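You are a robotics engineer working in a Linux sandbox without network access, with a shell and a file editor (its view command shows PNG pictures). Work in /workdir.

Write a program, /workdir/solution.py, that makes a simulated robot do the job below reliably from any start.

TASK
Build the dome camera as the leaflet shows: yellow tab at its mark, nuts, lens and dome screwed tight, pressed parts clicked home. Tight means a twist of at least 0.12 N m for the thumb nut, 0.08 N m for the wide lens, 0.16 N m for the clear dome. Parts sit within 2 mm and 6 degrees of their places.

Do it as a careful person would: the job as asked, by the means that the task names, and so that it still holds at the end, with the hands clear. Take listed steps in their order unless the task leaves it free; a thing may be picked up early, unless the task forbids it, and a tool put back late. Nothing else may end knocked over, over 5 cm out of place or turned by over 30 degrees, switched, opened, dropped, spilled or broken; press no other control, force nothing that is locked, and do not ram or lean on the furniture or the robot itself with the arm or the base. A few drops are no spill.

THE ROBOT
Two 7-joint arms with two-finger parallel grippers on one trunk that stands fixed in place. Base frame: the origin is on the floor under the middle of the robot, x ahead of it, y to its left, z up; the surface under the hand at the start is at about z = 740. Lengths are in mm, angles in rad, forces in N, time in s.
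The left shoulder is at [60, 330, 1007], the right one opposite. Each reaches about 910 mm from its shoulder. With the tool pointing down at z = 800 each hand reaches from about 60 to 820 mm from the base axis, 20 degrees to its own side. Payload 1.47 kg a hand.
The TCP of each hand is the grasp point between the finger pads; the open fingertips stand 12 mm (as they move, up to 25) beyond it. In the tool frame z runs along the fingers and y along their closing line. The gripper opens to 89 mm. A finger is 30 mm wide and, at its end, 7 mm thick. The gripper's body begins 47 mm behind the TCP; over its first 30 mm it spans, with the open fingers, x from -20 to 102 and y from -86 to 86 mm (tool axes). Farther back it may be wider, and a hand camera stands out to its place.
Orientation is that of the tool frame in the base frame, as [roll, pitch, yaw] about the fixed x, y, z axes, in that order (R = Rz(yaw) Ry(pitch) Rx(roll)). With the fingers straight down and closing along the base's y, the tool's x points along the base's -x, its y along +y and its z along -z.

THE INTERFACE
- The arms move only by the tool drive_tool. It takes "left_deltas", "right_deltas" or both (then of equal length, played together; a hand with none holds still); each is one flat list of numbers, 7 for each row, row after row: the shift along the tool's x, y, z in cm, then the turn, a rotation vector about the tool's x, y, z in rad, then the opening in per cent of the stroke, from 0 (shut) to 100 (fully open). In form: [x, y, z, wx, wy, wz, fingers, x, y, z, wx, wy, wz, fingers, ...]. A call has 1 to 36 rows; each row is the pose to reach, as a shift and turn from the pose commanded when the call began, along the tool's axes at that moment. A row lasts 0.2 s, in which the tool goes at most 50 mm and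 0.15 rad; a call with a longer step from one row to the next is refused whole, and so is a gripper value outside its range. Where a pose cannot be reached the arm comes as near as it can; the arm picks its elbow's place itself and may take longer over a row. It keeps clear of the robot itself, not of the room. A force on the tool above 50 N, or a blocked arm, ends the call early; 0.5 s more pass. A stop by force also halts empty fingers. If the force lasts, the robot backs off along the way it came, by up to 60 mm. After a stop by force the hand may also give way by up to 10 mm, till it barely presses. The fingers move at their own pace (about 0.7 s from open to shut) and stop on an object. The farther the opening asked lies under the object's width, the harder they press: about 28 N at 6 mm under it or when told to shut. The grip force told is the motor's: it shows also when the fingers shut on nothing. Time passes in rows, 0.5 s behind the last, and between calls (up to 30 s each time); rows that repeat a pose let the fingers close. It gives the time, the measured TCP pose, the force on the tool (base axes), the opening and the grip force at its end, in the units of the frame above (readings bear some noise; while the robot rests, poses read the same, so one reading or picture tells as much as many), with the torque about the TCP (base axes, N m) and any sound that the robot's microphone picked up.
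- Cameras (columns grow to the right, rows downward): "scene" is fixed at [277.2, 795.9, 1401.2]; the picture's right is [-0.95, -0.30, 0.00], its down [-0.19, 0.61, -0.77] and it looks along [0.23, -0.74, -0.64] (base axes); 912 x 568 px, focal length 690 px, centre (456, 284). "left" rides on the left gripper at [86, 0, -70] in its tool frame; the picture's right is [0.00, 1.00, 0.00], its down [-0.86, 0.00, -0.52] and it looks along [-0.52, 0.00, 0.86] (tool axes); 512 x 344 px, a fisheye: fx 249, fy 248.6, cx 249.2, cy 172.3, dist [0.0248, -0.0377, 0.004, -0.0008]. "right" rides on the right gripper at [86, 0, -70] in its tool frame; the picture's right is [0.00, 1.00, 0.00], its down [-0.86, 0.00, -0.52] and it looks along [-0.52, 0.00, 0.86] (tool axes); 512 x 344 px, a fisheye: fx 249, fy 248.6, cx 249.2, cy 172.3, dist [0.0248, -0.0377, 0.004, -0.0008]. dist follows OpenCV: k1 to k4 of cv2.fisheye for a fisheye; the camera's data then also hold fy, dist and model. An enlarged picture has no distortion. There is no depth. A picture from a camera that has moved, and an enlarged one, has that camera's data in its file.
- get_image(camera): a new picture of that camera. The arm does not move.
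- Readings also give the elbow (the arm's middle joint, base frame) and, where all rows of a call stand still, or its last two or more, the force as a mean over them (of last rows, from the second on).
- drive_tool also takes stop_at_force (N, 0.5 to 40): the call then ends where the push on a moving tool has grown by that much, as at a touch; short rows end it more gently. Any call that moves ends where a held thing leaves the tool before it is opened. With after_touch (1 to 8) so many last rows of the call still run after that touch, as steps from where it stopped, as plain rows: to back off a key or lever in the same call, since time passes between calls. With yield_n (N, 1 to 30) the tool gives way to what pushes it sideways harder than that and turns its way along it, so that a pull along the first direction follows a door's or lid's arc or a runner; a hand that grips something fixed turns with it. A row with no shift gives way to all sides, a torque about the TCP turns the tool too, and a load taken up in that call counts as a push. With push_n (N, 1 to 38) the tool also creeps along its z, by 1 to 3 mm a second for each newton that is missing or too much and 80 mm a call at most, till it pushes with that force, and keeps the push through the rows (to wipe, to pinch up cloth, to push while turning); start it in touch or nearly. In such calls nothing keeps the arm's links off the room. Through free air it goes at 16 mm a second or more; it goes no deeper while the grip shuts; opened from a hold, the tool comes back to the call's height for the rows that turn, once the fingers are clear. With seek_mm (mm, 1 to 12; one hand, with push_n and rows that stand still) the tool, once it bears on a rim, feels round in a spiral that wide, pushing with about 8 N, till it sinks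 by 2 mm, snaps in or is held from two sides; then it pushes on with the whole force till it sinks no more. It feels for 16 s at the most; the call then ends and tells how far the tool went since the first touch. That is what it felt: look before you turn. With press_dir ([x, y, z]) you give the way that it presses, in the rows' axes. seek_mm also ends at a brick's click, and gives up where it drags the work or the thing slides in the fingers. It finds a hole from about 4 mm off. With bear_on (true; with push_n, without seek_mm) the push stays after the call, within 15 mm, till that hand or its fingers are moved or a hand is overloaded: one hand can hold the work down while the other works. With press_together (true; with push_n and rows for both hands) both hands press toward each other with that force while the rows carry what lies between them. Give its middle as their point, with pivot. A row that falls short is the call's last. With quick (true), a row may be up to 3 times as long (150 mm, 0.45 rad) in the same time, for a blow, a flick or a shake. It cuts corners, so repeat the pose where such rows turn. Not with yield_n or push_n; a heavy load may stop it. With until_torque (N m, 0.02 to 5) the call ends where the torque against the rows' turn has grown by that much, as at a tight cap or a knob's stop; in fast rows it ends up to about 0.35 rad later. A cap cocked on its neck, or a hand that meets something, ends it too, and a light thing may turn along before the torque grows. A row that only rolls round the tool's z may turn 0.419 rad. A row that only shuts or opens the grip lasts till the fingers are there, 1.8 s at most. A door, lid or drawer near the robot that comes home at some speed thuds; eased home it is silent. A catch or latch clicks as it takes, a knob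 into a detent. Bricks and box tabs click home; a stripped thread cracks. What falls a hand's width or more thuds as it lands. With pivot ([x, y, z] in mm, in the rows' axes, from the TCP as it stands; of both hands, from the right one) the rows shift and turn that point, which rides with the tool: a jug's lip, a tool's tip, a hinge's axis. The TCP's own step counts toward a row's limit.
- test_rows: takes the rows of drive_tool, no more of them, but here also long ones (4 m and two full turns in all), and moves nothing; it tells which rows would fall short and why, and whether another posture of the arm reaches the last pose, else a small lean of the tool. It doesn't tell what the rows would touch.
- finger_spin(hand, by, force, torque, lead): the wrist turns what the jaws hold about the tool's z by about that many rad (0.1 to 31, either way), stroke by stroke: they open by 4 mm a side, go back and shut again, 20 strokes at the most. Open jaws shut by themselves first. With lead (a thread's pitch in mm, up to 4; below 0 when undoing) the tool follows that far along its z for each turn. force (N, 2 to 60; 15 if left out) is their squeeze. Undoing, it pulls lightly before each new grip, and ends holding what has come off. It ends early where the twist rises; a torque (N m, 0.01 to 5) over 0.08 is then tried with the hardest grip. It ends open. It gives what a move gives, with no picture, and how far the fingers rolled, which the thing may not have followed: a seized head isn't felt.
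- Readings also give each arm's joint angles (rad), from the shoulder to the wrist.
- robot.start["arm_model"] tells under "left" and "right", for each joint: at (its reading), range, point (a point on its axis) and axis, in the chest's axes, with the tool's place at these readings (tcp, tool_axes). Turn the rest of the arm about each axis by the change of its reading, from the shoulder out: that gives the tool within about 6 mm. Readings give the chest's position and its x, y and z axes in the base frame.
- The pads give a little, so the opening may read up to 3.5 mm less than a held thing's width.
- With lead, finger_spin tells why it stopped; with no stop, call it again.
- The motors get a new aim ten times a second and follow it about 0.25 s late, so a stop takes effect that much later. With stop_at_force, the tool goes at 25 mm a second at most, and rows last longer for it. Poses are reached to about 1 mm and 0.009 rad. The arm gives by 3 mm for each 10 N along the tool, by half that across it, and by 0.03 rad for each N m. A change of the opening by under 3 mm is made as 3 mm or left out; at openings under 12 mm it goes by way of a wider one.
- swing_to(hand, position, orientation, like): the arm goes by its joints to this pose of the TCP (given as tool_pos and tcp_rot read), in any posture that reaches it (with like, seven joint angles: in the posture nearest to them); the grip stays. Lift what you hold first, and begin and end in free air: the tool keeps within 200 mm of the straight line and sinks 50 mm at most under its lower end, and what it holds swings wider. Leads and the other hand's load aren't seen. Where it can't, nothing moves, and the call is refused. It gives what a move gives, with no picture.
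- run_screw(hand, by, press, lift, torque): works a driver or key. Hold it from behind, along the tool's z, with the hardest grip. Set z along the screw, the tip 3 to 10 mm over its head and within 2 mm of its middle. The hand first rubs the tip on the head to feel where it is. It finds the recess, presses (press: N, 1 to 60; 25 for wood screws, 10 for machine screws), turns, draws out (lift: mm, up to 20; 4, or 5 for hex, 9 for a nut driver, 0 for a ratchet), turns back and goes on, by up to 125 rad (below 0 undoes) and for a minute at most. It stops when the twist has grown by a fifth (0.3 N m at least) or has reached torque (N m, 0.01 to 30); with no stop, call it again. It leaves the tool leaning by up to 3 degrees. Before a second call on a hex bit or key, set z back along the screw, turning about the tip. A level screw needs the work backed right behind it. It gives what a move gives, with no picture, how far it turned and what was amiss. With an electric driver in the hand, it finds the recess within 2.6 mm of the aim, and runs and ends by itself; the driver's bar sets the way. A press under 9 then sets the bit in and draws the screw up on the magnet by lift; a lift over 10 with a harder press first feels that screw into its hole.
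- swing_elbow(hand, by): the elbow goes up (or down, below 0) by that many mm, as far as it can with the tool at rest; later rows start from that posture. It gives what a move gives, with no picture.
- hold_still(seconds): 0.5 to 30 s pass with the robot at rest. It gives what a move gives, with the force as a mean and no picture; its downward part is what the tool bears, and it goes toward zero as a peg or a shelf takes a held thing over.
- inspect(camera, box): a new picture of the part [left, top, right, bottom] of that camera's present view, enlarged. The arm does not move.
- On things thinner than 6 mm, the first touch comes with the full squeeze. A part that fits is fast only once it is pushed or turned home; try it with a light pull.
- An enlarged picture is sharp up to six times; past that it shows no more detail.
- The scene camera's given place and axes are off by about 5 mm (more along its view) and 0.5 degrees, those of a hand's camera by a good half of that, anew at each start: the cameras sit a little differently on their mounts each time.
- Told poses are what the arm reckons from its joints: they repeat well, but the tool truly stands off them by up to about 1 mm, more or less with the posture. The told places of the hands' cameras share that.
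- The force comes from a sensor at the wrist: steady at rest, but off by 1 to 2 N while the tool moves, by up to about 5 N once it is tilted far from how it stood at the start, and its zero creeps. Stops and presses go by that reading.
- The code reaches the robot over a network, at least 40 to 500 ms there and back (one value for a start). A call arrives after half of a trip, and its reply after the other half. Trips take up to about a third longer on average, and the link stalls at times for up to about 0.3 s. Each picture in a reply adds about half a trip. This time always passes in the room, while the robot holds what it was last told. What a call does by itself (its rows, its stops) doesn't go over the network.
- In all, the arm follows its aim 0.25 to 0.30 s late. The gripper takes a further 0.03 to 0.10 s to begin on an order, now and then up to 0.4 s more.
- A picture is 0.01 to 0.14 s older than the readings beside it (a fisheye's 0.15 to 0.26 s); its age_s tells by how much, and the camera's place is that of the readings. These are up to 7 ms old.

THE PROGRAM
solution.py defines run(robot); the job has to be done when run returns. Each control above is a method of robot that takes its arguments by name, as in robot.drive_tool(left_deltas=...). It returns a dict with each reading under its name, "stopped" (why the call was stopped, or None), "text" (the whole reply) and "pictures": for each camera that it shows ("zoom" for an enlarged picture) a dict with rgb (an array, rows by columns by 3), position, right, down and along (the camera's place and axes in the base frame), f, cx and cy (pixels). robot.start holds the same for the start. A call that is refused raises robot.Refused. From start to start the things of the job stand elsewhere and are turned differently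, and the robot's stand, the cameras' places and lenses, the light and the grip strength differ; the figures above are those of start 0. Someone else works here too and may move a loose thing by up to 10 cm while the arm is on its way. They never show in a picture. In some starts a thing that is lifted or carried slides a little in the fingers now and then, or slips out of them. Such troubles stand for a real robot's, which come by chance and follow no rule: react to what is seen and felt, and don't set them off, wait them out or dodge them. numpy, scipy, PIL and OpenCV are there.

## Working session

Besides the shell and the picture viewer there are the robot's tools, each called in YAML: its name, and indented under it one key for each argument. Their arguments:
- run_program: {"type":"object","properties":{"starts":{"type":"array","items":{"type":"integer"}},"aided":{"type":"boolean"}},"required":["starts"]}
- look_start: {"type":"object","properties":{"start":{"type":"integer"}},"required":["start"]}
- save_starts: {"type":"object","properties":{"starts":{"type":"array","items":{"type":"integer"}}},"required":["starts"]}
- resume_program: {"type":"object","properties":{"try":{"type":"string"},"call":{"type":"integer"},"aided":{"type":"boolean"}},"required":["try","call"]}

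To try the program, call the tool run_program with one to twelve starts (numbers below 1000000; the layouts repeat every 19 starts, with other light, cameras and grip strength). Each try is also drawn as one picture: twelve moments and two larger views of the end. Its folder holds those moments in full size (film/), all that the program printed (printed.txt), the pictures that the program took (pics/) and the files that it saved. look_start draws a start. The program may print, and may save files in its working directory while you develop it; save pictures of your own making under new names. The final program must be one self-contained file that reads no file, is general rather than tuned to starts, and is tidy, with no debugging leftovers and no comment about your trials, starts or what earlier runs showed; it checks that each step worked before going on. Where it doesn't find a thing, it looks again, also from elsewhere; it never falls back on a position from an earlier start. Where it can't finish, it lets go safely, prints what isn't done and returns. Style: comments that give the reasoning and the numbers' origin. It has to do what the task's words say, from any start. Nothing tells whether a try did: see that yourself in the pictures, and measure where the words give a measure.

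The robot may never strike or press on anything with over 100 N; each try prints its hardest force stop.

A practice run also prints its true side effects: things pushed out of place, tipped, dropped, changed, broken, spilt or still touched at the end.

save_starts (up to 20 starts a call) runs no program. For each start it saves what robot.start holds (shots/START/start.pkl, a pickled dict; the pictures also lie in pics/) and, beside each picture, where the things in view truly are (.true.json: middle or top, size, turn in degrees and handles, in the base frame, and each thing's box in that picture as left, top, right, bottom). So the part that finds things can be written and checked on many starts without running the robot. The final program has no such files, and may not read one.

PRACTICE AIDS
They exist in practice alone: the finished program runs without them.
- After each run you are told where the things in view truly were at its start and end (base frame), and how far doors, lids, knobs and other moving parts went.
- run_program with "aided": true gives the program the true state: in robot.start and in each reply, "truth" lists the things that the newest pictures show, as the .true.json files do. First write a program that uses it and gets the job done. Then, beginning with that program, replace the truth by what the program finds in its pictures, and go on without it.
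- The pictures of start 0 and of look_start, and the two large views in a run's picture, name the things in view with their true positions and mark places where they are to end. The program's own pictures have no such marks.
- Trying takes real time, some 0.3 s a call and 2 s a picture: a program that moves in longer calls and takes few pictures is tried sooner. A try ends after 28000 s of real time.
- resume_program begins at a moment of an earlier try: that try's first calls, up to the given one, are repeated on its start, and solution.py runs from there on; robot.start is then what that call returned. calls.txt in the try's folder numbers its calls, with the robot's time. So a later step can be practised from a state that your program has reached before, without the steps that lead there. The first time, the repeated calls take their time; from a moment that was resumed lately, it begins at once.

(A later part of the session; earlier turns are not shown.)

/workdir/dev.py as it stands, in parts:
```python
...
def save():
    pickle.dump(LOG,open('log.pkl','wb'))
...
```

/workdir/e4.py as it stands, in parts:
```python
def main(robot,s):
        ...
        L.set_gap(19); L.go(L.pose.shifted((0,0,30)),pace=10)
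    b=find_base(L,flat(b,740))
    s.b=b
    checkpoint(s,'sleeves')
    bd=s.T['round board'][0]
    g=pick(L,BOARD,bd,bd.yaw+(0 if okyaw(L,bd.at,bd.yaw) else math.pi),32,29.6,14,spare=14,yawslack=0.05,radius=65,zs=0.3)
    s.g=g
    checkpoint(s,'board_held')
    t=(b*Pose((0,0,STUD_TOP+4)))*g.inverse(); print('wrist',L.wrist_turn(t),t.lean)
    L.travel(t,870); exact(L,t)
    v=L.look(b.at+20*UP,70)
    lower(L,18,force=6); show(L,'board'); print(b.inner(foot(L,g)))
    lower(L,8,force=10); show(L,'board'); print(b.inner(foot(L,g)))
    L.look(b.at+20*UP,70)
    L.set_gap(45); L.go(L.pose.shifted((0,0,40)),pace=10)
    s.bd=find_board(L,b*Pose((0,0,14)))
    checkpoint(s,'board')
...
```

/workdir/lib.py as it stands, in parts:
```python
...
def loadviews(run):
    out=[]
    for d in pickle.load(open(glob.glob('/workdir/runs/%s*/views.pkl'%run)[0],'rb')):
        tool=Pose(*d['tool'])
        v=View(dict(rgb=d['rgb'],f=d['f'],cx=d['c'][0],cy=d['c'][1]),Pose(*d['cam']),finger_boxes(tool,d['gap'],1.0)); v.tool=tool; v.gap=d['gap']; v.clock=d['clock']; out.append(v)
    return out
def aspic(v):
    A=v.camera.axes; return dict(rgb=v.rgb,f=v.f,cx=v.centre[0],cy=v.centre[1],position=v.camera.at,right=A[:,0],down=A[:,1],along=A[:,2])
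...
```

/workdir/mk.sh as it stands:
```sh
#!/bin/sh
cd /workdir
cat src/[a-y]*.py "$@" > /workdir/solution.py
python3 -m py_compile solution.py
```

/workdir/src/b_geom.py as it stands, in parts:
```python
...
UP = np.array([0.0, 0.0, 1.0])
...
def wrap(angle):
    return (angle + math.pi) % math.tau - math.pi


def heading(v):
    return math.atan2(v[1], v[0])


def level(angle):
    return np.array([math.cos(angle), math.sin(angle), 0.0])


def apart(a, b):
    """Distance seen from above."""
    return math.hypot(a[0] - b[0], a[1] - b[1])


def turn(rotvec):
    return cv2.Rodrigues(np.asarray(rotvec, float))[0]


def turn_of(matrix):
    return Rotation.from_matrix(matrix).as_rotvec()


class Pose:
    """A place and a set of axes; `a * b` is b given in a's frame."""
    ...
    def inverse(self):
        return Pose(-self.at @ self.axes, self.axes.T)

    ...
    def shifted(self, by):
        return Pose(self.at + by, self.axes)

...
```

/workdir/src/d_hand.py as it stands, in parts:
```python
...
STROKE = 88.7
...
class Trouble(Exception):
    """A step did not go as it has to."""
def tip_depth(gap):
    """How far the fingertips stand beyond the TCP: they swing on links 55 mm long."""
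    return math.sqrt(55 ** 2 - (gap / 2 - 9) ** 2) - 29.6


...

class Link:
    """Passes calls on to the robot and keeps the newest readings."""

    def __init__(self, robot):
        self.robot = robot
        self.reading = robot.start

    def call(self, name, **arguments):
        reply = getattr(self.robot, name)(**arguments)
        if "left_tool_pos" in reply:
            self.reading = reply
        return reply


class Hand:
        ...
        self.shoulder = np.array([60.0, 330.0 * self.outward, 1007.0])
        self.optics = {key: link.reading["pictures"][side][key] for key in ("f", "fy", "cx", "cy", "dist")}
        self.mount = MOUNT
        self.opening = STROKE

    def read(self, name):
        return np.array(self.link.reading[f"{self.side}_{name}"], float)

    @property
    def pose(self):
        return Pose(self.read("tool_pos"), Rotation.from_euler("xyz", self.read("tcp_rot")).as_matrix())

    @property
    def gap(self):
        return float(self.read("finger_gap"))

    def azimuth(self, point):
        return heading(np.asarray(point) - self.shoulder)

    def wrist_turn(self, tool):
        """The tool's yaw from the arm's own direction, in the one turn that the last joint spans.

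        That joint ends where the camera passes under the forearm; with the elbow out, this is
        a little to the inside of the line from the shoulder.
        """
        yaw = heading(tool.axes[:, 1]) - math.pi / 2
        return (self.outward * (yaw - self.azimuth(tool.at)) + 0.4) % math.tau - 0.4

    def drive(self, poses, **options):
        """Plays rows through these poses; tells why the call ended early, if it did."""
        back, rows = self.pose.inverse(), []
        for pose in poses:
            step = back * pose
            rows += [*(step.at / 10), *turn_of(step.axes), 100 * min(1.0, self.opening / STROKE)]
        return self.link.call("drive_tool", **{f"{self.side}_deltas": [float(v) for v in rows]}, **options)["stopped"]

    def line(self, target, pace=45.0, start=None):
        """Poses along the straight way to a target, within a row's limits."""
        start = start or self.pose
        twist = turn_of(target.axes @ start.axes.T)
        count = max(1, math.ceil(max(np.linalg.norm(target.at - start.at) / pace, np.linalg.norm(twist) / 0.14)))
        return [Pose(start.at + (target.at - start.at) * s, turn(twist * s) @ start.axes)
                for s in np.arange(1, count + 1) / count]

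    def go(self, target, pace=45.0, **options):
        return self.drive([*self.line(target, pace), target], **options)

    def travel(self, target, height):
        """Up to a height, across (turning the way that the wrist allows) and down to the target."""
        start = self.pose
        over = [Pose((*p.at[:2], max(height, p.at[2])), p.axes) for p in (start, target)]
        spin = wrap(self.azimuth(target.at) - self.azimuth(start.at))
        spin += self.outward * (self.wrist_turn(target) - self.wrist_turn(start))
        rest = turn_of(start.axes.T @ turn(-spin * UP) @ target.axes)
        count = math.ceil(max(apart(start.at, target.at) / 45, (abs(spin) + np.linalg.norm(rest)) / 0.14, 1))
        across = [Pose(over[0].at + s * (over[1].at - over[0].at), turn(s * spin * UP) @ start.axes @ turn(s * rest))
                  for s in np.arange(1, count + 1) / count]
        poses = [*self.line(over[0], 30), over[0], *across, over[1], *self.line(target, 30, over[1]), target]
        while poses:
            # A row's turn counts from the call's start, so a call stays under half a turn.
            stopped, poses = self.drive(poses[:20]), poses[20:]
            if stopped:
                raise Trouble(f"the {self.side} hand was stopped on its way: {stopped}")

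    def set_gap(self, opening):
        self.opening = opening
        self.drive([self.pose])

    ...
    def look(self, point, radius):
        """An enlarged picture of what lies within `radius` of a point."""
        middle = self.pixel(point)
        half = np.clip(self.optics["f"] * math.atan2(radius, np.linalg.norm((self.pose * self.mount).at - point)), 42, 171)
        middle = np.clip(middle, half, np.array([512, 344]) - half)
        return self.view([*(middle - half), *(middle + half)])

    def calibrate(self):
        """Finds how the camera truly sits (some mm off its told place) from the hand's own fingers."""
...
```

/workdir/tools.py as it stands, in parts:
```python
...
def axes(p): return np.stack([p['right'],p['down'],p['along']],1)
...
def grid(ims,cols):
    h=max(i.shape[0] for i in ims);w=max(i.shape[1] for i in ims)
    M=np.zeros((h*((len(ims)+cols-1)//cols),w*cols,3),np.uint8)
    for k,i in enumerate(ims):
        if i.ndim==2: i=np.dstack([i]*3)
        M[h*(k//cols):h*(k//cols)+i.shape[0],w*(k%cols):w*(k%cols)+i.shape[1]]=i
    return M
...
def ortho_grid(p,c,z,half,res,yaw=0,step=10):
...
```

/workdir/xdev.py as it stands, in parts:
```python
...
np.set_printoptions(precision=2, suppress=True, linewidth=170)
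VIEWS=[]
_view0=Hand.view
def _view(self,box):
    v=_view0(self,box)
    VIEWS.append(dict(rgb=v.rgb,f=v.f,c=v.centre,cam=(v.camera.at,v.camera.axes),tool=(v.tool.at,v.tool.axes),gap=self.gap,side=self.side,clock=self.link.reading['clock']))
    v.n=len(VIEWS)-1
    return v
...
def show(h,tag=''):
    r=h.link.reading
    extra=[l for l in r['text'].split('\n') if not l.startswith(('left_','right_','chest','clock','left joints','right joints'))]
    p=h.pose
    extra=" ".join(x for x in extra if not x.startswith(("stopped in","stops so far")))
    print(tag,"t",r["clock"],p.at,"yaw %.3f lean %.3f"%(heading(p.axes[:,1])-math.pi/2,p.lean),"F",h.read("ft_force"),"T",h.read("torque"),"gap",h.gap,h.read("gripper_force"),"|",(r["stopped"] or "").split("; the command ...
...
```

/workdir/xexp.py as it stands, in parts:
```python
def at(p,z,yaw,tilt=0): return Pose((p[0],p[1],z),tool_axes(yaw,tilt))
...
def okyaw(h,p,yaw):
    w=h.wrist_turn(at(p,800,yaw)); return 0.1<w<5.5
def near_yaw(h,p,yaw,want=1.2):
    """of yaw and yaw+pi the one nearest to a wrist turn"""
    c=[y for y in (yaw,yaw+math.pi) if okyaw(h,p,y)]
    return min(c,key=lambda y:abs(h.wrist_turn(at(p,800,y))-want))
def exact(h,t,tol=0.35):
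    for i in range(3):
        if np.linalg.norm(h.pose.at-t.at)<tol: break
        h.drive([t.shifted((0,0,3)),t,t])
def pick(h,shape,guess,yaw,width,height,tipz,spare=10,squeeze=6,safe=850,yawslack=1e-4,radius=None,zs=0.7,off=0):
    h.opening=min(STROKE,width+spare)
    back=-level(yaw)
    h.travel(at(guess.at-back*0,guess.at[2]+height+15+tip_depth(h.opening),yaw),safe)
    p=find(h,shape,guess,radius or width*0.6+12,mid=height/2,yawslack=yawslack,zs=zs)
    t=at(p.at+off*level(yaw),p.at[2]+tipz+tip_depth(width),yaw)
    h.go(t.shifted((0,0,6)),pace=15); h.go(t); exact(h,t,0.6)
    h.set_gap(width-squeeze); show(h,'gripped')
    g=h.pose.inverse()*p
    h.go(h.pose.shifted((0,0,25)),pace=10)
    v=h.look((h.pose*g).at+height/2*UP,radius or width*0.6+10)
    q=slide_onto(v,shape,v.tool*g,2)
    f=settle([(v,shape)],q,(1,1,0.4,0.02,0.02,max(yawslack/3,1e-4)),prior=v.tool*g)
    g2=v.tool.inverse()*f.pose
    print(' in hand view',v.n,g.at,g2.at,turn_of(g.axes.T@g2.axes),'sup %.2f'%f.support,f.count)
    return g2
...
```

View /workdir/tmp/m.png

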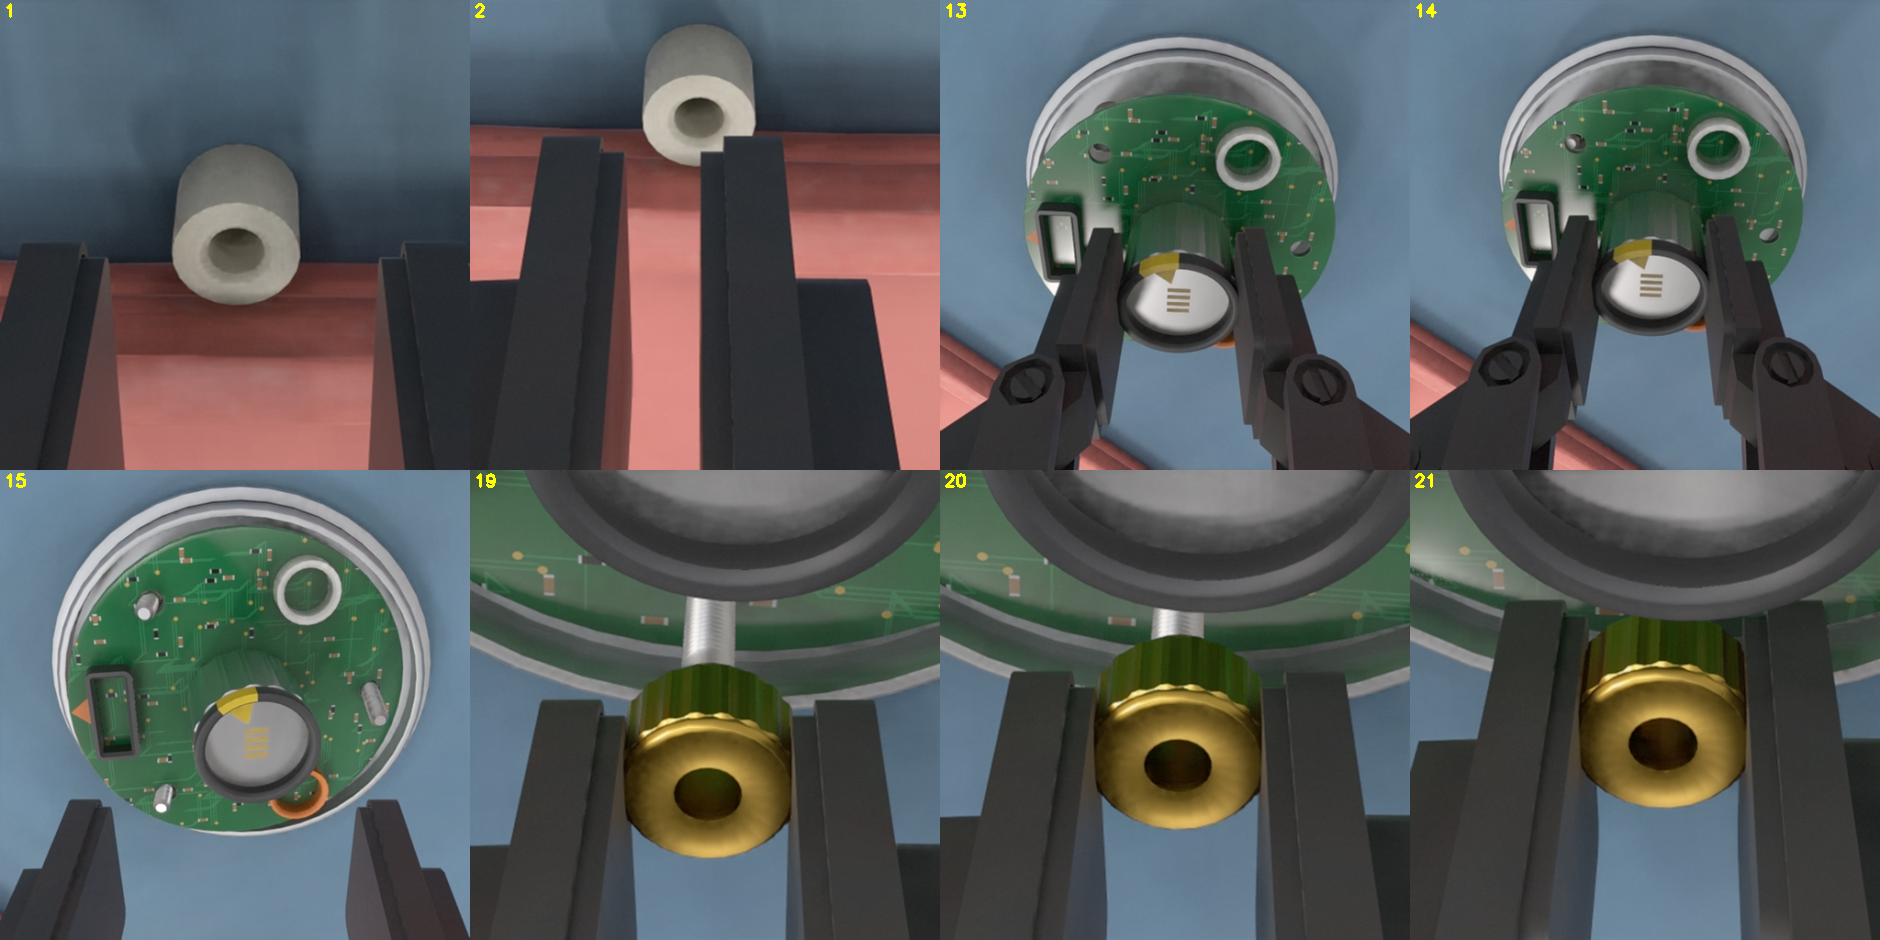

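```bash
cd /workdir && cat > t9.py <<'EOF'
from lib import *
V=loadviews('013'); V1=loadviews('011'); ims=[]
for v in (V[1],V1[1],V[2]):
    ims.append(T.ortho_grid(aspic(v),(506,180),757,30,0.1,yaw=-0.24,step=5))
for v in (V[1],V1[1],V[2]):
    ims.append(T.ortho_grid(aspic(v),(506,180),740,30,0.1,yaw=-0.24,step=5))
show(grid(ims,3))
EOF
python3 t9.py; python3 - <<'EOF'
from PIL import Image
im=Image.open('/workdir/runs/013_start0/pics/000_scene.png') if __import__('os').path.exists('/workdir/runs/013_start0/pics/000_scene.png') else Image.open('/workdir/runs/008_start0/pics/000_scene.png')
im.crop((380,310,560,440)).resize((1260,910),Image.BICUBIC).save('/workdir/tmp/m2.png')
EOF
```

```text
(no output)
```

View /workdir/tmp/m.png

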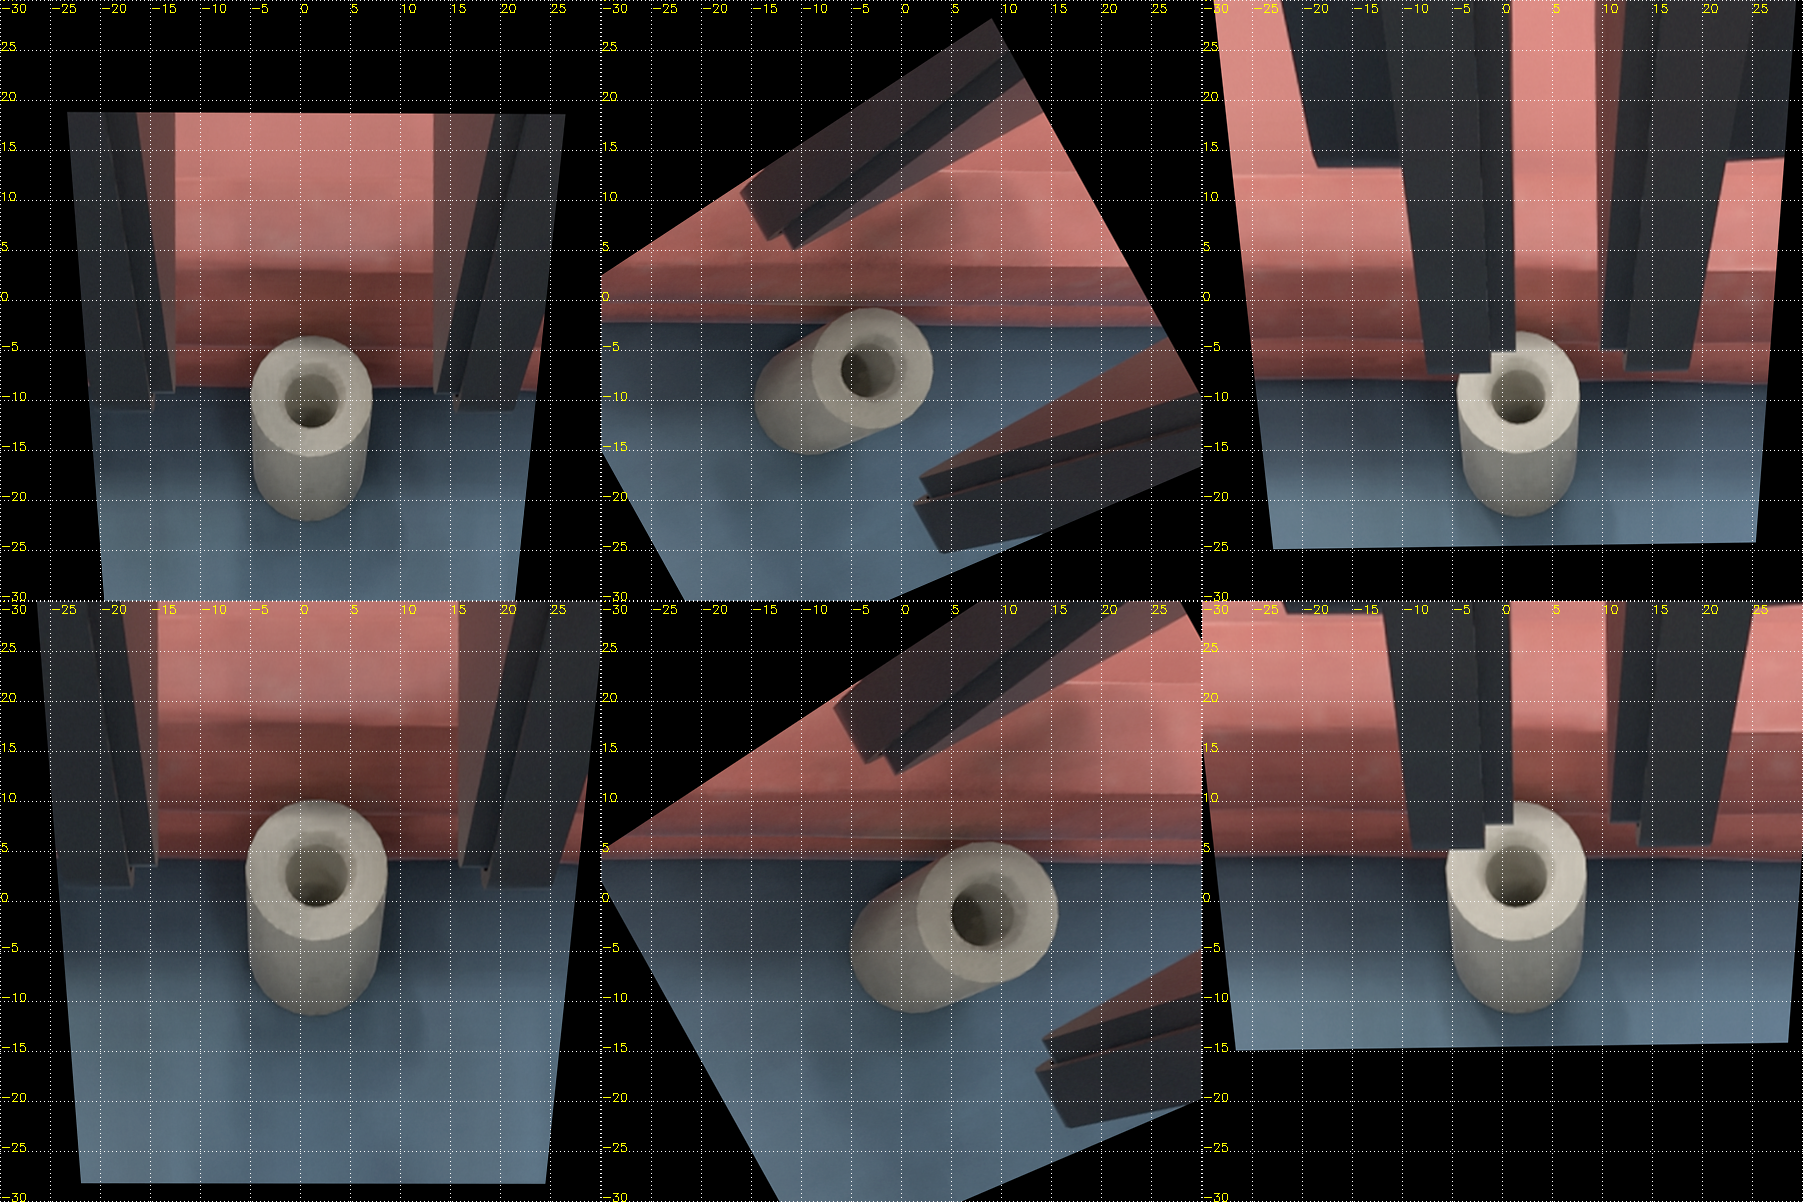

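```bash
cd /workdir && python3 - <<'EOF'
s=open('xexp.py').read()
s=s.replace("h.go(t.shifted((0,0,6)),pace=15); h.go(t); exact(h,t,0.6)","h.go(Pose((*t.at[:2],h.pose.at[2]),t.axes)); h.drive(h.line(t,5)+[t],stop_at_force=6); exact(h,t,0.7)")
open('xexp.py','w').write(s)
s=open('xdev.py').read()
s=s.replace("side=self.side,clock","side=self.side,tag=TAG[0],clock").replace("VIEWS=[]","VIEWS=[]; TAG=['']")
open('xdev.py','w').write(s)
s=open('lib.py').read()
s=s.replace("v.clock=d['clock'];","v.clock=d['clock']; v.tag=d.get('tag'); v.side=d['side'];")
open('lib.py','w').write(s)
EOF
cat > e5.py <<'EOF'
def main(robot,s):
    L,R=s.L,s.R
    R.travel(at((450,-400),950,-0.3),950); L.travel(at((450,80),880,0),880)
    for h in (L,R): print(h.calibrate(),h.mount.at)
    J=[(L,'base',(524,42,740),112,25,4),(L,'sleeve',(386,10,740),13,11,4),(L,'module',(720,67,740),25,20,3),(L,'board',(598,287,748),96,30,4),(L,'nut',(485,292,748),15,12,4),
       (L,'capsule',(526,372,748),14,14,4),(L,'mic',(512,436,748),12,14,4),(L,'card',(477,399,748),22,7,4),None,
       (R,'ir',(511,-159,748),45,15,4),(R,'lens',(408,-251,748),30,13,4),(R,'seal',(414,-163,748),37,10,4),(R,'liner',(622,-170,748),53,24,4),(R,'housing',(584,-310,748),112,43,4),(R,'dome',(651,-29,740),60,45,3),(R,'base',(524,42,740),112,25,4)]
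    for j in J:
        if j is None: L.travel(at((400,450),950,0.6),900); continue
        h,name,p,w,ht,n=j; p=np.array(p,float); TAG[0]=name
        h.opening=min(STROKE,w+12)
        turns=[0.15,1.72,3.29,4.86] if n==4 else [0.1,1.2,5.2]
        if h.wrist_turn(h.pose)>3: turns=turns[::-1]
        for wt in turns:
            yaw=h.azimuth(p)+h.outward*wt
            z=p[2]+ht+(15 if w<90 else 25)+tip_depth(h.opening)
            t=at(p+(15*level(yaw) if w>90 else 0),max(z,800),yaw)
            h.travel(t,860 if wt==turns[0] else t.at[2])
            if np.linalg.norm(h.pose.at-t.at)>3: show(h,name+' short')
            h.look(p+ht/2*UP,max(w,ht)*0.6+8)
EOF
./mk.sh xdev.py xexp.py e5.py
```

```text
(no output)
```

run_program:
  starts: [0,19,38,57]

```text
start 0: the program crashed; ended at 3 s after 2 calls; force stops 0; side effects: none; picture: runs/014_start0/film.png
truly, at the start (base frame, mm): camera base middle [524.0, 42.0, 752.0], turned 129.0 degrees; spacer sleeve middle [506.0, 176.0, 745.0], turned 43.0 degrees; spacer sleeve middle [659.0, 41.0, 745.0], turned -25.0 degrees; spacer sleeve middle [386.0, 10.0, 745.0], turned 13.0 degrees; round board middle [598.0, 287.0, 763.0], turned -118.0 degrees; drying capsule middle [526.0, 372.0, 755.0], turned -29.0 degrees; light seal middle [414.0, -163.0, 753.0], turned 93.0 degrees; dome liner middle [622.0, -170.0, 760.0], turned 62.0 degrees; thumb nut middle [561.0, 207.0, 754.0], turned -130.0 degrees; thumb nut middle [485.0, 292.0, 754.0], turned -104.0 degrees; thumb nut middle [512.0, 319.0, 754.0], turned 47.0 degrees; microphone middle [512.0, 436.0, 755.0], turned 136.0 degrees; radio card middle [477.0, 399.0, 751.0], turned 153.0 degrees; night module middle [720.0, 67.0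, 750.0], turned -51.0 degrees; infrared ring middle [511.0, -159.0, 755.0], turned 153.0 degrees; wide lens middle [408.0, -251.0, 754.0], turned -1.0 degrees
truly, at the end (base frame, mm): camera base middle [524.0, 42.0, 752.0], turned 129.0 degrees; spacer sleeve middle [506.0, 176.0, 745.0], turned 43.0 degrees; spacer sleeve middle [659.0, 41.0, 745.0], turned -25.0 degrees; spacer sleeve middle [386.0, 10.0, 745.0], turned 13.0 degrees; round board middle [598.0, 287.0, 763.0], turned -118.0 degrees; drying capsule middle [526.0, 372.0, 755.0], turned -29.0 degrees; light seal middle [414.0, -163.0, 753.0], turned 93.0 degrees; dome liner middle [622.0, -170.0, 760.0], turned 62.0 degrees; thumb nut middle [561.0, 207.0, 754.0], turned -130.0 degrees; thumb nut middle [485.0, 292.0, 754.0], turned -104.0 degrees; thumb nut middle [512.0, 319.0, 754.0], turned 47.0 degrees; microphone middle [512.0, 436.0, 755.0], turned 136.0 degrees; radio card middle [477.0, 399.0, 751.0], turned 153.0 degrees; night module middle [720.0, 67.0, 750.0], turned -51.0 degrees; infrared ring middle [511.0, -159.0, 755.0], turned 153.0 degrees; wide lens middle [408.0, -251.0, 754.0], turned -1.0 degrees
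real 3
Traceback (most recent call last):
  File "solution.py", line 576, in run
    try: main(robot,begin(robot))
         ~~~~^^^^^^^^^^^^^^^^^^^^
  File "solution.py", line 622, in main
    R.travel(at((450,-400),950,-0.3),950); L.travel(at((450,80),880,0),880)
                                           ~~~~~~~~^^^^^^^^^^^^^^^^^^^^^^^^
  File "solution.py", line 478, in travel
    stopped, poses = self.drive(poses[:20]), poses[20:]
                     ~~~~~~~~~~^^^^^^^^^^^^
  File "solution.py", line 452, in drive
    return self.link.call("drive_tool", **{f"{self.side}_deltas": [float(v) for v in rows]}, **options)["stopped"]
           ~~~~~~~~~~~~~~^^^^^^^^^^^^^^^^^^^^^^^^^^^^^^^^^^^^^^^^^^^^^^^^^^^^^^^^^^^^^^^^^^^^^^^^^^^^^^
  File "solution.py", line 408, in call
    reply = getattr(self.robot, name)(**arguments)
Refused: row 3 steps farther than a row can; nothing moved

start 19: the program crashed; ended at 3 s after 2 calls; force stops 0; side effects: none; picture: runs/014_start19/film.png
truly, at the start (base frame, mm): camera base middle [524.0, 42.0, 752.0], turned 129.0 degrees; spacer sleeve middle [506.0, 176.0, 745.0], turned 43.0 degrees; spacer sleeve middle [659.0, 41.0, 745.0], turned -25.0 degrees; spacer sleeve middle [386.0, 10.0, 745.0], turned 13.0 degrees; round board middle [599.0, 287.0, 763.0], turned -118.0 degrees; drying capsule middle [526.0, 372.0, 755.0], turned -29.0 degrees; light seal middle [414.0, -163.0, 753.0], turned 93.0 degrees; dome liner middle [622.0, -171.0, 760.0], turned 62.0 degrees; thumb nut middle [561.0, 206.0, 754.0], turned -130.0 degrees; thumb nut middle [486.0, 292.0, 754.0], turned -104.0 degrees; thumb nut middle [512.0, 319.0, 754.0], turned 47.0 degrees; microphone middle [512.0, 436.0, 755.0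], turned 136.0 degrees; radio card middle [477.0, 399.0, 751.0], turned 153.0 degrees; night module middle [720.0, 67.0, 750.0], turned -51.0 degrees; infrared ring middle [511.0, -159.0, 755.0], turned 153.0 degrees; wide lens middle [408.0, -251.0, 754.0], turned -1.0 degrees
truly, at the end (base frame, mm): camera base middle [524.0, 42.0, 752.0], turned 129.0 degrees; spacer sleeve middle [506.0, 176.0, 745.0], turned 43.0 degrees; spacer sleeve middle [659.0, 41.0, 745.0], turned -25.0 degrees; spacer sleeve middle [386.0, 10.0, 745.0], turned 13.0 degrees; round board middle [599.0, 287.0, 763.0], turned -118.0 degrees; drying capsule middle [526.0, 372.0, 755.0], turned -29.0 degrees; light seal middle [414.0, -163.0, 753.0], turned 93.0 degrees; dome liner middle [622.0, -171.0, 760.0], turned 62.0 degrees; thumb nut middle [561.0, 206.0, 754.0], turned -130.0 degrees; thumb nut middle [486.0, 292.0, 754.0], turned -104.0 degrees; thumb nut middle [512.0, 319.0, 754.0], turned 47.0 degrees; microphone middle [512.0, 436.0, 755.0], turned 136.0 degrees; radio card middle [477.0, 399.0, 751.0], turned 153.0 degrees; night module middle [720.0, 67.0, 750.0], turned -51.0 degrees; infrared ring middle [511.0, -159.0, 755.0], turned 153.0 degrees; wide lens middle [408.0, -251.0, 754.0], turned -1.0 degrees
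real 3
Traceback (most recent call last):
  File "solution.py", line 576, in run
    try: main(robot,begin(robot))
         ~~~~^^^^^^^^^^^^^^^^^^^^
  File "solution.py", line 622, in main
    R.travel(at((450,-400),950,-0.3),950); L.travel(at((450,80),880,0),880)
                                           ~~~~~~~~^^^^^^^^^^^^^^^^^^^^^^^^
  File "solution.py", line 478, in travel
    stopped, poses = self.drive(poses[:20]), poses[20:]
                     ~~~~~~~~~~^^^^^^^^^^^^
  File "solution.py", line 452, in drive
    return self.link.call("drive_tool", **{f"{self.side}_deltas": [float(v) for v in rows]}, **options)["stopped"]
           ~~~~~~~~~~~~~~^^^^^^^^^^^^^^^^^^^^^^^^^^^^^^^^^^^^^^^^^^^^^^^^^^^^^^^^^^^^^^^^^^^^^^^^^^^^^^
  File "solution.py", line 408, in call
    reply = getattr(self.robot, name)(**arguments)
Refused: row 3 steps farther than a row can; nothing moved

start 38: the program crashed; ended at 29 s after 20 calls; force stops 0; side effects: none; picture: runs/014_start38/film.png
truly, at the start (base frame, mm): camera base middle [524.0, 42.0, 752.0], turned 129.0 degrees; spacer sleeve middle [506.0, 176.0, 745.0], turned 43.0 degrees; spacer sleeve middle [659.0, 41.0, 745.0], turned -25.0 degrees; spacer sleeve middle [386.0, 10.0, 745.0], turned 13.0 degrees; round board middle [598.0, 287.0, 763.0], turned -118.0 degrees; drying capsule middle [526.0, 372.0, 755.0], turned -29.0 degrees; light seal middle [414.0, -163.0, 753.0], turned 93.0 degrees; dome liner middle [622.0, -170.0, 760.0], turned 62.0 degrees; thumb nut middle [561.0, 207.0, 754.0], turned -130.0 degrees; thumb nut middle [485.0, 292.0, 754.0], turned -104.0 degrees; thumb nut middle [512.0, 319.0, 754.0], turned 47.0 degrees; microphone middle [512.0, 436.0, 755.0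], turned 136.0 degrees; radio card middle [477.0, 399.0, 751.0], turned 153.0 degrees; night module middle [720.0, 67.0, 750.0], turned -51.0 degrees; infrared ring middle [511.0, -159.0, 755.0], turned 153.0 degrees; wide lens middle [408.0, -251.0, 754.0], turned -1.0 degrees
truly, at the end (base frame, mm): camera base middle [524.0, 42.0, 752.0], turned 129.0 degrees; spacer sleeve middle [506.0, 176.0, 745.0], turned 43.0 degrees; spacer sleeve middle [659.0, 41.0, 745.0], turned -25.0 degrees; spacer sleeve middle [386.0, 10.0, 745.0], turned 13.0 degrees; round board middle [598.0, 287.0, 763.0], turned -118.0 degrees; drying capsule middle [526.0, 372.0, 755.0], turned -29.0 degrees; light seal middle [414.0, -163.0, 753.0], turned 93.0 degrees; dome liner middle [622.0, -170.0, 760.0], turned 62.0 degrees; thumb nut middle [561.0, 207.0, 754.0], turned -130.0 degrees; thumb nut middle [485.0, 292.0, 754.0], turned -104.0 degrees; thumb nut middle [512.0, 319.0, 754.0], turned 47.0 degrees; microphone middle [512.0, 436.0, 755.0], turned 136.0 degrees; radio card middle [477.0, 399.0, 751.0], turned 153.0 degrees; night module middle [720.0, 67.0, 750.0], turned -51.0 degrees; infrared ring middle [511.0, -159.0, 755.0], turned 153.0 degrees; wide lens middle [408.0, -251.0, 754.0], turned -1.0 degrees
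0.977961432506887 [ 83.8    3.54 -66.39]
0.9629629629629629 [ 84.58  -0.45 -70.81]
base short t 27.0 [534.3  42.3 802.6] yaw 0.117 lean 0.003 F [0.2 0.2 0.1] T [-0.01  0.03  0.  ] gap 88.5 0.0 |  left hand out of reach, approached as far as the arm can: row 7 (row 7: joint 7 at its end (1 is at the shoulder); short by 2.0 mm and 0.14 rad)
real 30
Traceback (most recent call last):
  File "solution.py", line 576, in run
    try: main(robot,begin(robot))
         ~~~~^^^^^^^^^^^^^^^^^^^^
  File "solution.py", line 637, in main
    h.travel(t,860 if wt==turns[0] else t.at[2])
    ~~~~~~~~^^^^^^^^^^^^^^^^^^^^^^^^^^^^^^^^^^^^
  File "solution.py", line 478, in travel
    stopped, poses = self.drive(poses[:20]), poses[20:]
                     ~~~~~~~~~~^^^^^^^^^^^^
  File "solution.py", line 452, in drive
    return self.link.call("drive_tool", **{f"{self.side}_deltas": [float(v) for v in rows]}, **options)["stopped"]
           ~~~~~~~~~~~~~~^^^^^^^^^^^^^^^^^^^^^^^^^^^^^^^^^^^^^^^^^^^^^^^^^^^^^^^^^^^^^^^^^^^^^^^^^^^^^^
  File "solution.py", line 408, in call
    reply = getattr(self.robot, name)(**arguments)
Refused: row 1 steps farther than a row can; nothing moved

start 57: the program crashed; ended at 25 s after 20 calls; force stops 0; side effects: none; picture: runs/014_start57/film.png
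truly, at the start (base frame, mm): camera base middle [524.0, 42.0, 752.0], turned 129.0 degrees; spacer sleeve middle [506.0, 176.0, 745.0], turned 43.0 degrees; spacer sleeve middle [659.0, 41.0, 745.0], turned -25.0 degrees; spacer sleeve middle [386.0, 10.0, 745.0], turned 13.0 degrees; round board middle [599.0, 287.0, 763.0], turned -118.0 degrees; drying capsule middle [526.0, 372.0, 755.0], turned -29.0 degrees; light seal middle [414.0, -163.0, 753.0], turned 93.0 degrees; dome liner middle [622.0, -171.0, 760.0], turned 62.0 degrees; thumb nut middle [561.0, 206.0, 754.0], turned -130.0 degrees; thumb nut middle [486.0, 292.0, 754.0], turned -104.0 degrees; thumb nut middle [512.0, 319.0, 754.0], turned 47.0 degrees; microphone middle [512.0, 436.0, 755.0], turned 136.0 degrees; radio card middle [477.0, 399.0, 751.0], turned 153.0 degrees; night module middle [720.0, 67.0, 750.0], turned -51.0 degrees; infrared ring middle [511.0, -159.0, 755.0], turned 153.0 degrees; wide lens middle [408.0, -251.0, 754.0], turned -1.0 degrees
truly, at the end (base frame, mm): camera base middle [524.0, 42.0, 752.0], turned 129.0 degrees; spacer sleeve middle [506.0, 176.0, 745.0], turned 43.0 degrees; spacer sleeve middle [659.0, 41.0, 745.0], turned -25.0 degrees; spacer sleeve middle [386.0, 10.0, 745.0], turned 13.0 degrees; round board middle [599.0, 287.0, 763.0], turned -118.0 degrees; drying capsule middle [526.0, 372.0, 755.0], turned -29.0 degrees; light seal middle [414.0, -163.0, 753.0], turned 93.0 degrees; dome liner middle [622.0, -171.0, 760.0], turned 62.0 degrees; thumb nut middle [561.0, 206.0, 754.0], turned -130.0 degrees; thumb nut middle [486.0, 292.0, 754.0], turned -104.0 degrees; thumb nut middle [512.0, 319.0, 754.0], turned 47.0 degrees; microphone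 middle [512.0, 436.0, 755.0], turned 136.0 degrees; radio card middle [477.0, 399.0, 751.0], turned 153.0 degrees; night module middle [720.0, 67.0, 750.0], turned -51.0 degrees; infrared ring middle [511.0, -159.0, 755.0], turned 153.0 degrees; wide lens middle [408.0, -251.0, 754.0], turned -1.0 degrees
0.9811827956989247 [ 85.08  -0.38 -66.97]
0.977961432506887 [ 82.3    3.41 -65.07]
base short t 23.5 [534.3  41.3 802.8] yaw 0.115 lean 0.005 F [-0.2 -0.3  0.4] T [ 0.02 -0.02  0.  ] gap 88.8 0.1 |  left hand out of reach, approached as far as the arm can: row 7 (row 7: joint 7 at its end (1 is at the shoulder); short by 3.0 mm and 0.14 rad)
real 26
Traceback (most recent call last):
  File "solution.py", line 576, in run
    try: main(robot,begin(robot))
         ~~~~^^^^^^^^^^^^^^^^^^^^
  File "solution.py", line 637, in main
    h.travel(t,860 if wt==turns[0] else t.at[2])
    ~~~~~~~~^^^^^^^^^^^^^^^^^^^^^^^^^^^^^^^^^^^^
  File "solution.py", line 478, in travel
    stopped, poses = self.drive(poses[:20]), poses[20:]
                     ~~~~~~~~~~^^^^^^^^^^^^
  File "solution.py", line 452, in drive
    return self.link.call("drive_tool", **{f"{self.side}_deltas": [float(v) for v in rows]}, **options)["stopped"]
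           ~~~~~~~~~~~~~~^^^^^^^^^^^^^^^^^^^^^^^^^^^^^^^^^^^^^^^^^^^^^^^^^^^^^^^^^^^^^^^^^^^^^^^^^^^^^^
  File "solution.py", line 408, in call
    reply = getattr(self.robot, name)(**arguments)
Refused: row 1 steps farther than a row can; nothing moved
```

```bash
cd /workdir && python3 - <<'EOF'
import pickle, numpy as np
np.set_printoptions(precision=2, suppress=True, linewidth=200)
for i in range(19):
    s=pickle.load(open(f'shots/{i}/start.pkl','rb'))
    print(i,*[np.r_[s[h+'_tool_pos']].round().astype(int).tolist().__repr__()+' %.2f '%s[h+'_tcp_rot'][2]+str(np.array(s[h+'_joint angles'])) for h in ('left','right')],s['chest position'])
for st in range(10):
    L=pickle.load(open(f'runs/007_start{st}/log.pkl','rb'))
    print(st,[ '%.2f'%(l['q'][6]+np.pi+np.arctan2(l['p'][1]-(330 if l['hand']=='left' else -330),l['p'][0]-60)) for l in L if l['tag']=='survey'])
print(s['arm_model']['right']['range'],s['arm_model']['right']['axis'])
EOF
```

```text
0 [374, 273, 1084] 3.14 [ 0.91 -0.65 -0.51  2.19 -0.3   1.54 -2.64] [447, -123, 1049] -3.14 [ 0.75 -0.14 -0.24  1.96 -0.04  1.32 -2.62] [-0.0, -0.0, 1007.0]
1 [572, 326, 1010] -3.14 [ 1.97 -0.85 -1.44  1.71 -0.85  1.57 -2.55] [437, -152, 1018] -3.14 [ 1.45 -0.35 -0.89  2.1  -0.28  1.27 -2.46] [-0.1, -0.0, 1006.9]
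2 [426, 181, 1039] -3.14 [ 0.68 -0.29 -0.26  2.13 -0.08  1.3  -2.69] [436, -154, 1004] -3.14 [ 1.45 -0.35 -0.9   2.14 -0.29  1.24 -2.46] [0.1, 0.0, 1007.0]
3 [594, 220, 978] -3.14 [-0.45  0.32  0.76  1.7  -0.24  1.22 -2.78] [441, -141, 1008] 3.14 [ 1.45 -0.29 -0.9   2.1  -0.24  1.23 -2.48] [0.0, 0.0, 1007.1]
4 [450, 106, 1023] -3.14 [ 0.48 -0.09  0.04  1.98  0.    1.25 -2.62] [429, -240, 1076] -3.14 [ 1.59 -0.74 -0.93  2.02 -0.57  1.61 -2.36] [0.0, 0.1, 1007.0]
5 [379, 98, 1069] 3.14 [ 0.76 -0.29 -0.11  2.05 -0.03  1.38 -2.48] [416, -202, 1018] -3.14 [ 1.4  -0.56 -0.85  2.21 -0.42  1.34 -2.42] [0.1, -0.1, 1006.9]
6 [434, 162, 1056] -3.14 [ 0.7  -0.24 -0.24  2.03 -0.06  1.35 -2.67] [565, -353, 1016] -3.14 [ 1.85 -0.68 -1.51  1.75 -0.68  1.47 -2.7 ] [-0.1, -0.2, 1007.0]
7 [408, 218, 1076] 3.14 [ 1.47 -0.67 -0.82  2.08 -0.47  1.55 -2.37] [383, -82, 1062] 3.14 [ 0.8  -0.25 -0.13  2.02 -0.03  1.36 -2.46] [0.1, 0.1, 1007.0]
8 [402, 352, 1049] -3.14 [-0.97 -0.64  0.68  2.23  0.39  1.45  2.69] [454, -88, 1053] 3.14 [ 0.46 -0.06  0.09  1.86  0.01  1.34 -2.6 ] [0.1, -0.1, 1007.0]
9 [441, 144, 1036] 3.14 [ 0.7  -0.19 -0.23  2.04 -0.05  1.29 -2.65] [412, -212, 1066] 3.14 [ 1.38 -0.59 -0.79  2.1  -0.41  1.48 -2.43] [0.1, 0.1, 1007.0]
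10 [372, 276, 1084] -3.14 [ 0.92 -0.66 -0.51  2.2  -0.3   1.54 -2.63] [439, -147, 1043] 3.14 [ 1.45 -0.33 -0.87  2.03 -0.26  1.34 -2.47] [0.1, -0.2, 1007.1]
11 [433, 414, 997] -3.14 [-0.83 -0.37  0.54  2.27  0.2   1.2   2.74] [389, -41, 1080] -3.14 [ 0.64 -0.14  0.07  1.87  0.01  1.41 -2.43] [0.0, 0.1, 1007.1]
12 [481, 232, 975] 3.14 [ 1.61 -0.46 -1.22  2.14 -0.46  1.21 -2.54] [433, -163, 1062] 3.14 [ 1.48 -0.41 -0.87  2.01 -0.32  1.41 -2.44] [0.1, -0.1, 1006.9]
13 [444, 131, 1000] 3.14 [ 0.74 -0.15 -0.24  2.1  -0.04  1.18 -2.63] [429, -174, 1039] 3.14 [ 1.44 -0.44 -0.86  2.09 -0.34  1.36 -2.44] [0.2, -0.0, 1007.0]
14 [438, 146, 1031] 3.14 [ 0.7  -0.2  -0.23  2.06 -0.05  1.28 -2.65] [374, -117, 1079] 3.14 [ 1.07 -0.37 -0.39  2.06 -0.14  1.43 -2.41] [0.1, -0.2, 1006.8]
15 [445, 127, 1030] -3.14 [ 0.71 -0.15 -0.21  2.02 -0.03  1.27 -2.63] [405, -223, 1035] 3.14 [ 1.36 -0.65 -0.81  2.21 -0.46  1.42 -2.41] [-0.0, -0.0, 1006.9]
16 [497, 163, 979] -3.14 [ 0.28 -0.01  0.09  2.02  0.    1.13 -2.78] [420, -194, 1039] -3.14 [ 1.41 -0.52 -0.84  2.14 -0.39  1.39 -2.43] [0.1, 0.1, 1007.0]
17 [424, 184, 1026] -3.14 [ 0.68 -0.3  -0.26  2.16 -0.08  1.27 -2.69] [438, -151, 1014] 3.14 [ 1.45 -0.34 -0.89  2.11 -0.28  1.26 -2.47] [-0.0, 0.1, 1006.9]
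18 [489, 214, 996] 3.14 [ 1.79 -0.56 -1.28  2.04 -0.55  1.32 -2.44] [563, -253, 992] 3.14 [-1.07  0.62  1.54  1.79 -0.63  1.37 -2.54] [0.1, 0.1, 1007.2]
0 ['0.16', '-0.01', '-0.17', '0.24', '0.38', '0.65', '1.42', '0.98', '0.70', '-0.01', '0.09', '0.19']
1 ['0.59', '0.52', '0.43', '0.47', '0.58', '0.73', '1.64', '0.92', '0.50', '-0.00', '0.09', '0.23']
2 ['0.05', '-0.00', '-0.07', '0.24', '0.40', '0.64', '1.65', '0.93', '0.51', '-0.00', '0.11', '0.22']
3 ['-0.39', '0.01', '0.22', '0.23', '0.39', '0.64', '1.63', '0.93', '0.52', '-0.01', '0.12', '0.22']
4 ['-0.03', '-0.00', '-0.01', '0.24', '0.40', '0.64', '1.84', '1.30', '1.11', '0.20', '0.25', '0.28']
5 ['0.04', '-0.00', '-0.07', '0.24', '0.37', '0.64', '1.68', '0.91', '0.49', '-0.00', '0.11', '0.22']
6 ['0.05', '-0.00', '-0.07', '0.24', '0.39', '0.64', '1.73', '0.84', '0.47', '-0.01', '0.12', '0.21']
7 ['0.40', '0.10', '0.33', '0.33', '0.48', '0.65', '1.43', '0.97', '0.69', '-0.00', '0.12', '0.21']
8 ['5.52', '5.67', '5.82', '5.79', '5.70', '5.62', '1.40', '0.98', '0.72', '-0.00', '0.12', '0.21']
9 ['0.04', '-0.01', '-0.07', '0.23', '0.37', '0.64', '1.69', '0.89', '0.47', '-0.00', '0.12', '0.22']
[[-3.05433, 3.05433], [-2.02458, 2.05949], [-3.05433, 3.05433], [-0.05236, 3.15905], [-3.05433, 3.05433], [-1.65806, 3.10669], [-3.05433, 3.05433]] [[0.0, 0.0, 1.0], [0.8782, 0.4783, 0.0], [0.2766, -0.508, 0.8158], [-0.3618, 0.7313, 0.5781], [0.8085, 0.5549, -0.1959], [-0.5658, 0.8246, 0.0006], [-0.0002, 0.0006, -1.0]]
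```

```bash
cd /workdir && python3 - <<'EOF'
s=open('src/d_hand.py').read()
a=s.index('    def wrist_turn('); b=s.index('    def drive(')
s=s[:a]+'''    @property
    def wrist(self):
        """The last joint's angle; it ends at +-3.05 rad, where the camera passes under the forearm."""
        return float(self.read("joint angles")[6])

    def wrist_at(self, tool):
        """About how the last joint would stand at another pose, as the arm swings round its shoulder."""
        here = self.pose
        spin = yaw_of(tool) - yaw_of(here) - self.azimuth(tool.at) + self.azimuth(here.at)
        return wrap(self.wrist + self.outward * spin)

'''+s[b:]
a=s.index('    def travel('); b=s.index('    def set_gap(')
s=s[:a]+'''    def is_at(self, target, within=2.5):
        miss = self.pose.inverse() * target
        return np.linalg.norm(miss.at) < within and np.linalg.norm(turn_of(miss.axes)) < 0.03

    def travel(self, target, height):
        """Up to a height, across (turning the way that the wrist allows) and down; tells if it got there."""
        for _ in range(6):
            start = self.pose
            way = apart(start.at, target.at)
            # The elbow finds a new place on a long way, so the wrist first keeps well off its ends.
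            room = 3.0 - min(0.8, way / 300)
            wanted = self.wrist_at(target)
            # A row's turn counts from the call's start, so a call stays under half a turn.
            swing = wrap(self.azimuth(target.at) - self.azimuth(start.at))
            whole = swing + self.outward * (wanted - self.wrist)
            spin = np.clip(swing + self.outward * (np.clip(wanted, -room, room) - self.wrist), -2.9, 2.9)
            last = abs(spin - whole) < 1e-6
            if not last and way < 3 and abs(spin) < 0.02:
                return False
            lean = turn_of(start.axes.T @ turn(-whole * UP) @ target.axes)
            first, second = (np.array([*p.at[:2], max(height, p.at[2])]) for p in (start, target))
            count = math.ceil(max(np.linalg.norm(second - first) / 45, (abs(spin) + np.linalg.norm(lean)) / 0.14, 1))
            across = [Pose(first + s * (second - first), turn(s * spin * UP) @ start.axes @ turn(s * lean))
                      for s in np.arange(count + 1) / count]
            poses = [*self.line(across[0], 35), *across[1:], across[-1]]
            if last:
                poses += [*self.line(target, 35, across[-1]), target]
            stopped = self.drive(poses[:36])
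            if stopped:
                raise Trouble(f"the {self.side} hand was stopped on its way: {stopped}")
            if self.is_at(target):
                return True
            if last and np.linalg.norm(self.pose.at - start.at) < 1 and abs(wrap(yaw_of(self.pose) - yaw_of(start))) < 0.02:
                return False
        return False

'''+s[b:]
s=s.replace('''class Link:''','''def yaw_of(tool):
    return wrap(heading(tool.axes[:, 1]) - math.pi / 2)


class Link:''')
open('src/d_hand.py','w').write(s)
s=open('xexp.py').read()
s=s.replace("w=h.wrist_turn(at(p,800,yaw)); return 0.1<w<5.5","return abs(h.wrist_at(at(p,800,yaw)))<2.8").replace("abs(h.wrist_turn(at(p,800,y))-want)","abs(h.wrist_at(at(p,800,y))-want)")
open('xexp.py','w').write(s)
s=open('e5.py').read()
s=s.replace("turns=[0.15,1.72,3.29,4.86] if n==4 else [0.1,1.2,5.2]","turns=[0.5,2.07,3.64,5.21] if n==4 else [0.4,1.2,5.2]").replace("h.wrist_turn(h.pose)>3","h.wrist>0")
open('e5.py','w').write(s)
s=open('e4.py').read()
s=s.replace("L.wrist_turn(t)","L.wrist_at(t)")
open('e4.py','w').write(s)
EOF
./mk.sh xdev.py xexp.py e5.py
python3 - <<'EOF'
import pickle,glob
for st in (38,57):
    print(open(f'/workdir/runs/014_start{st}/printed.txt').read()[:200])
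EOF
```

```text
0.977961432506887 [ 83.8    3.54 -66.39]
0.9629629629629629 [ 84.58  -0.45 -70.81]
base short t 27.0 [534.3  42.3 802.6] yaw 0.117 lean 0.003 F [0.2 0.2 0.1] T [-0.01  0.03  0.  ] gap 88.5 0.0 |  left
0.9811827956989247 [ 85.08  -0.38 -66.97]
0.977961432506887 [ 82.3    3.41 -65.07]
base short t 23.5 [534.3  41.3 802.8] yaw 0.115 lean 0.005 F [-0.2 -0.3  0.4] T [ 0.02 -0.02  0.  ] gap 88.8 0.1 |  l
```

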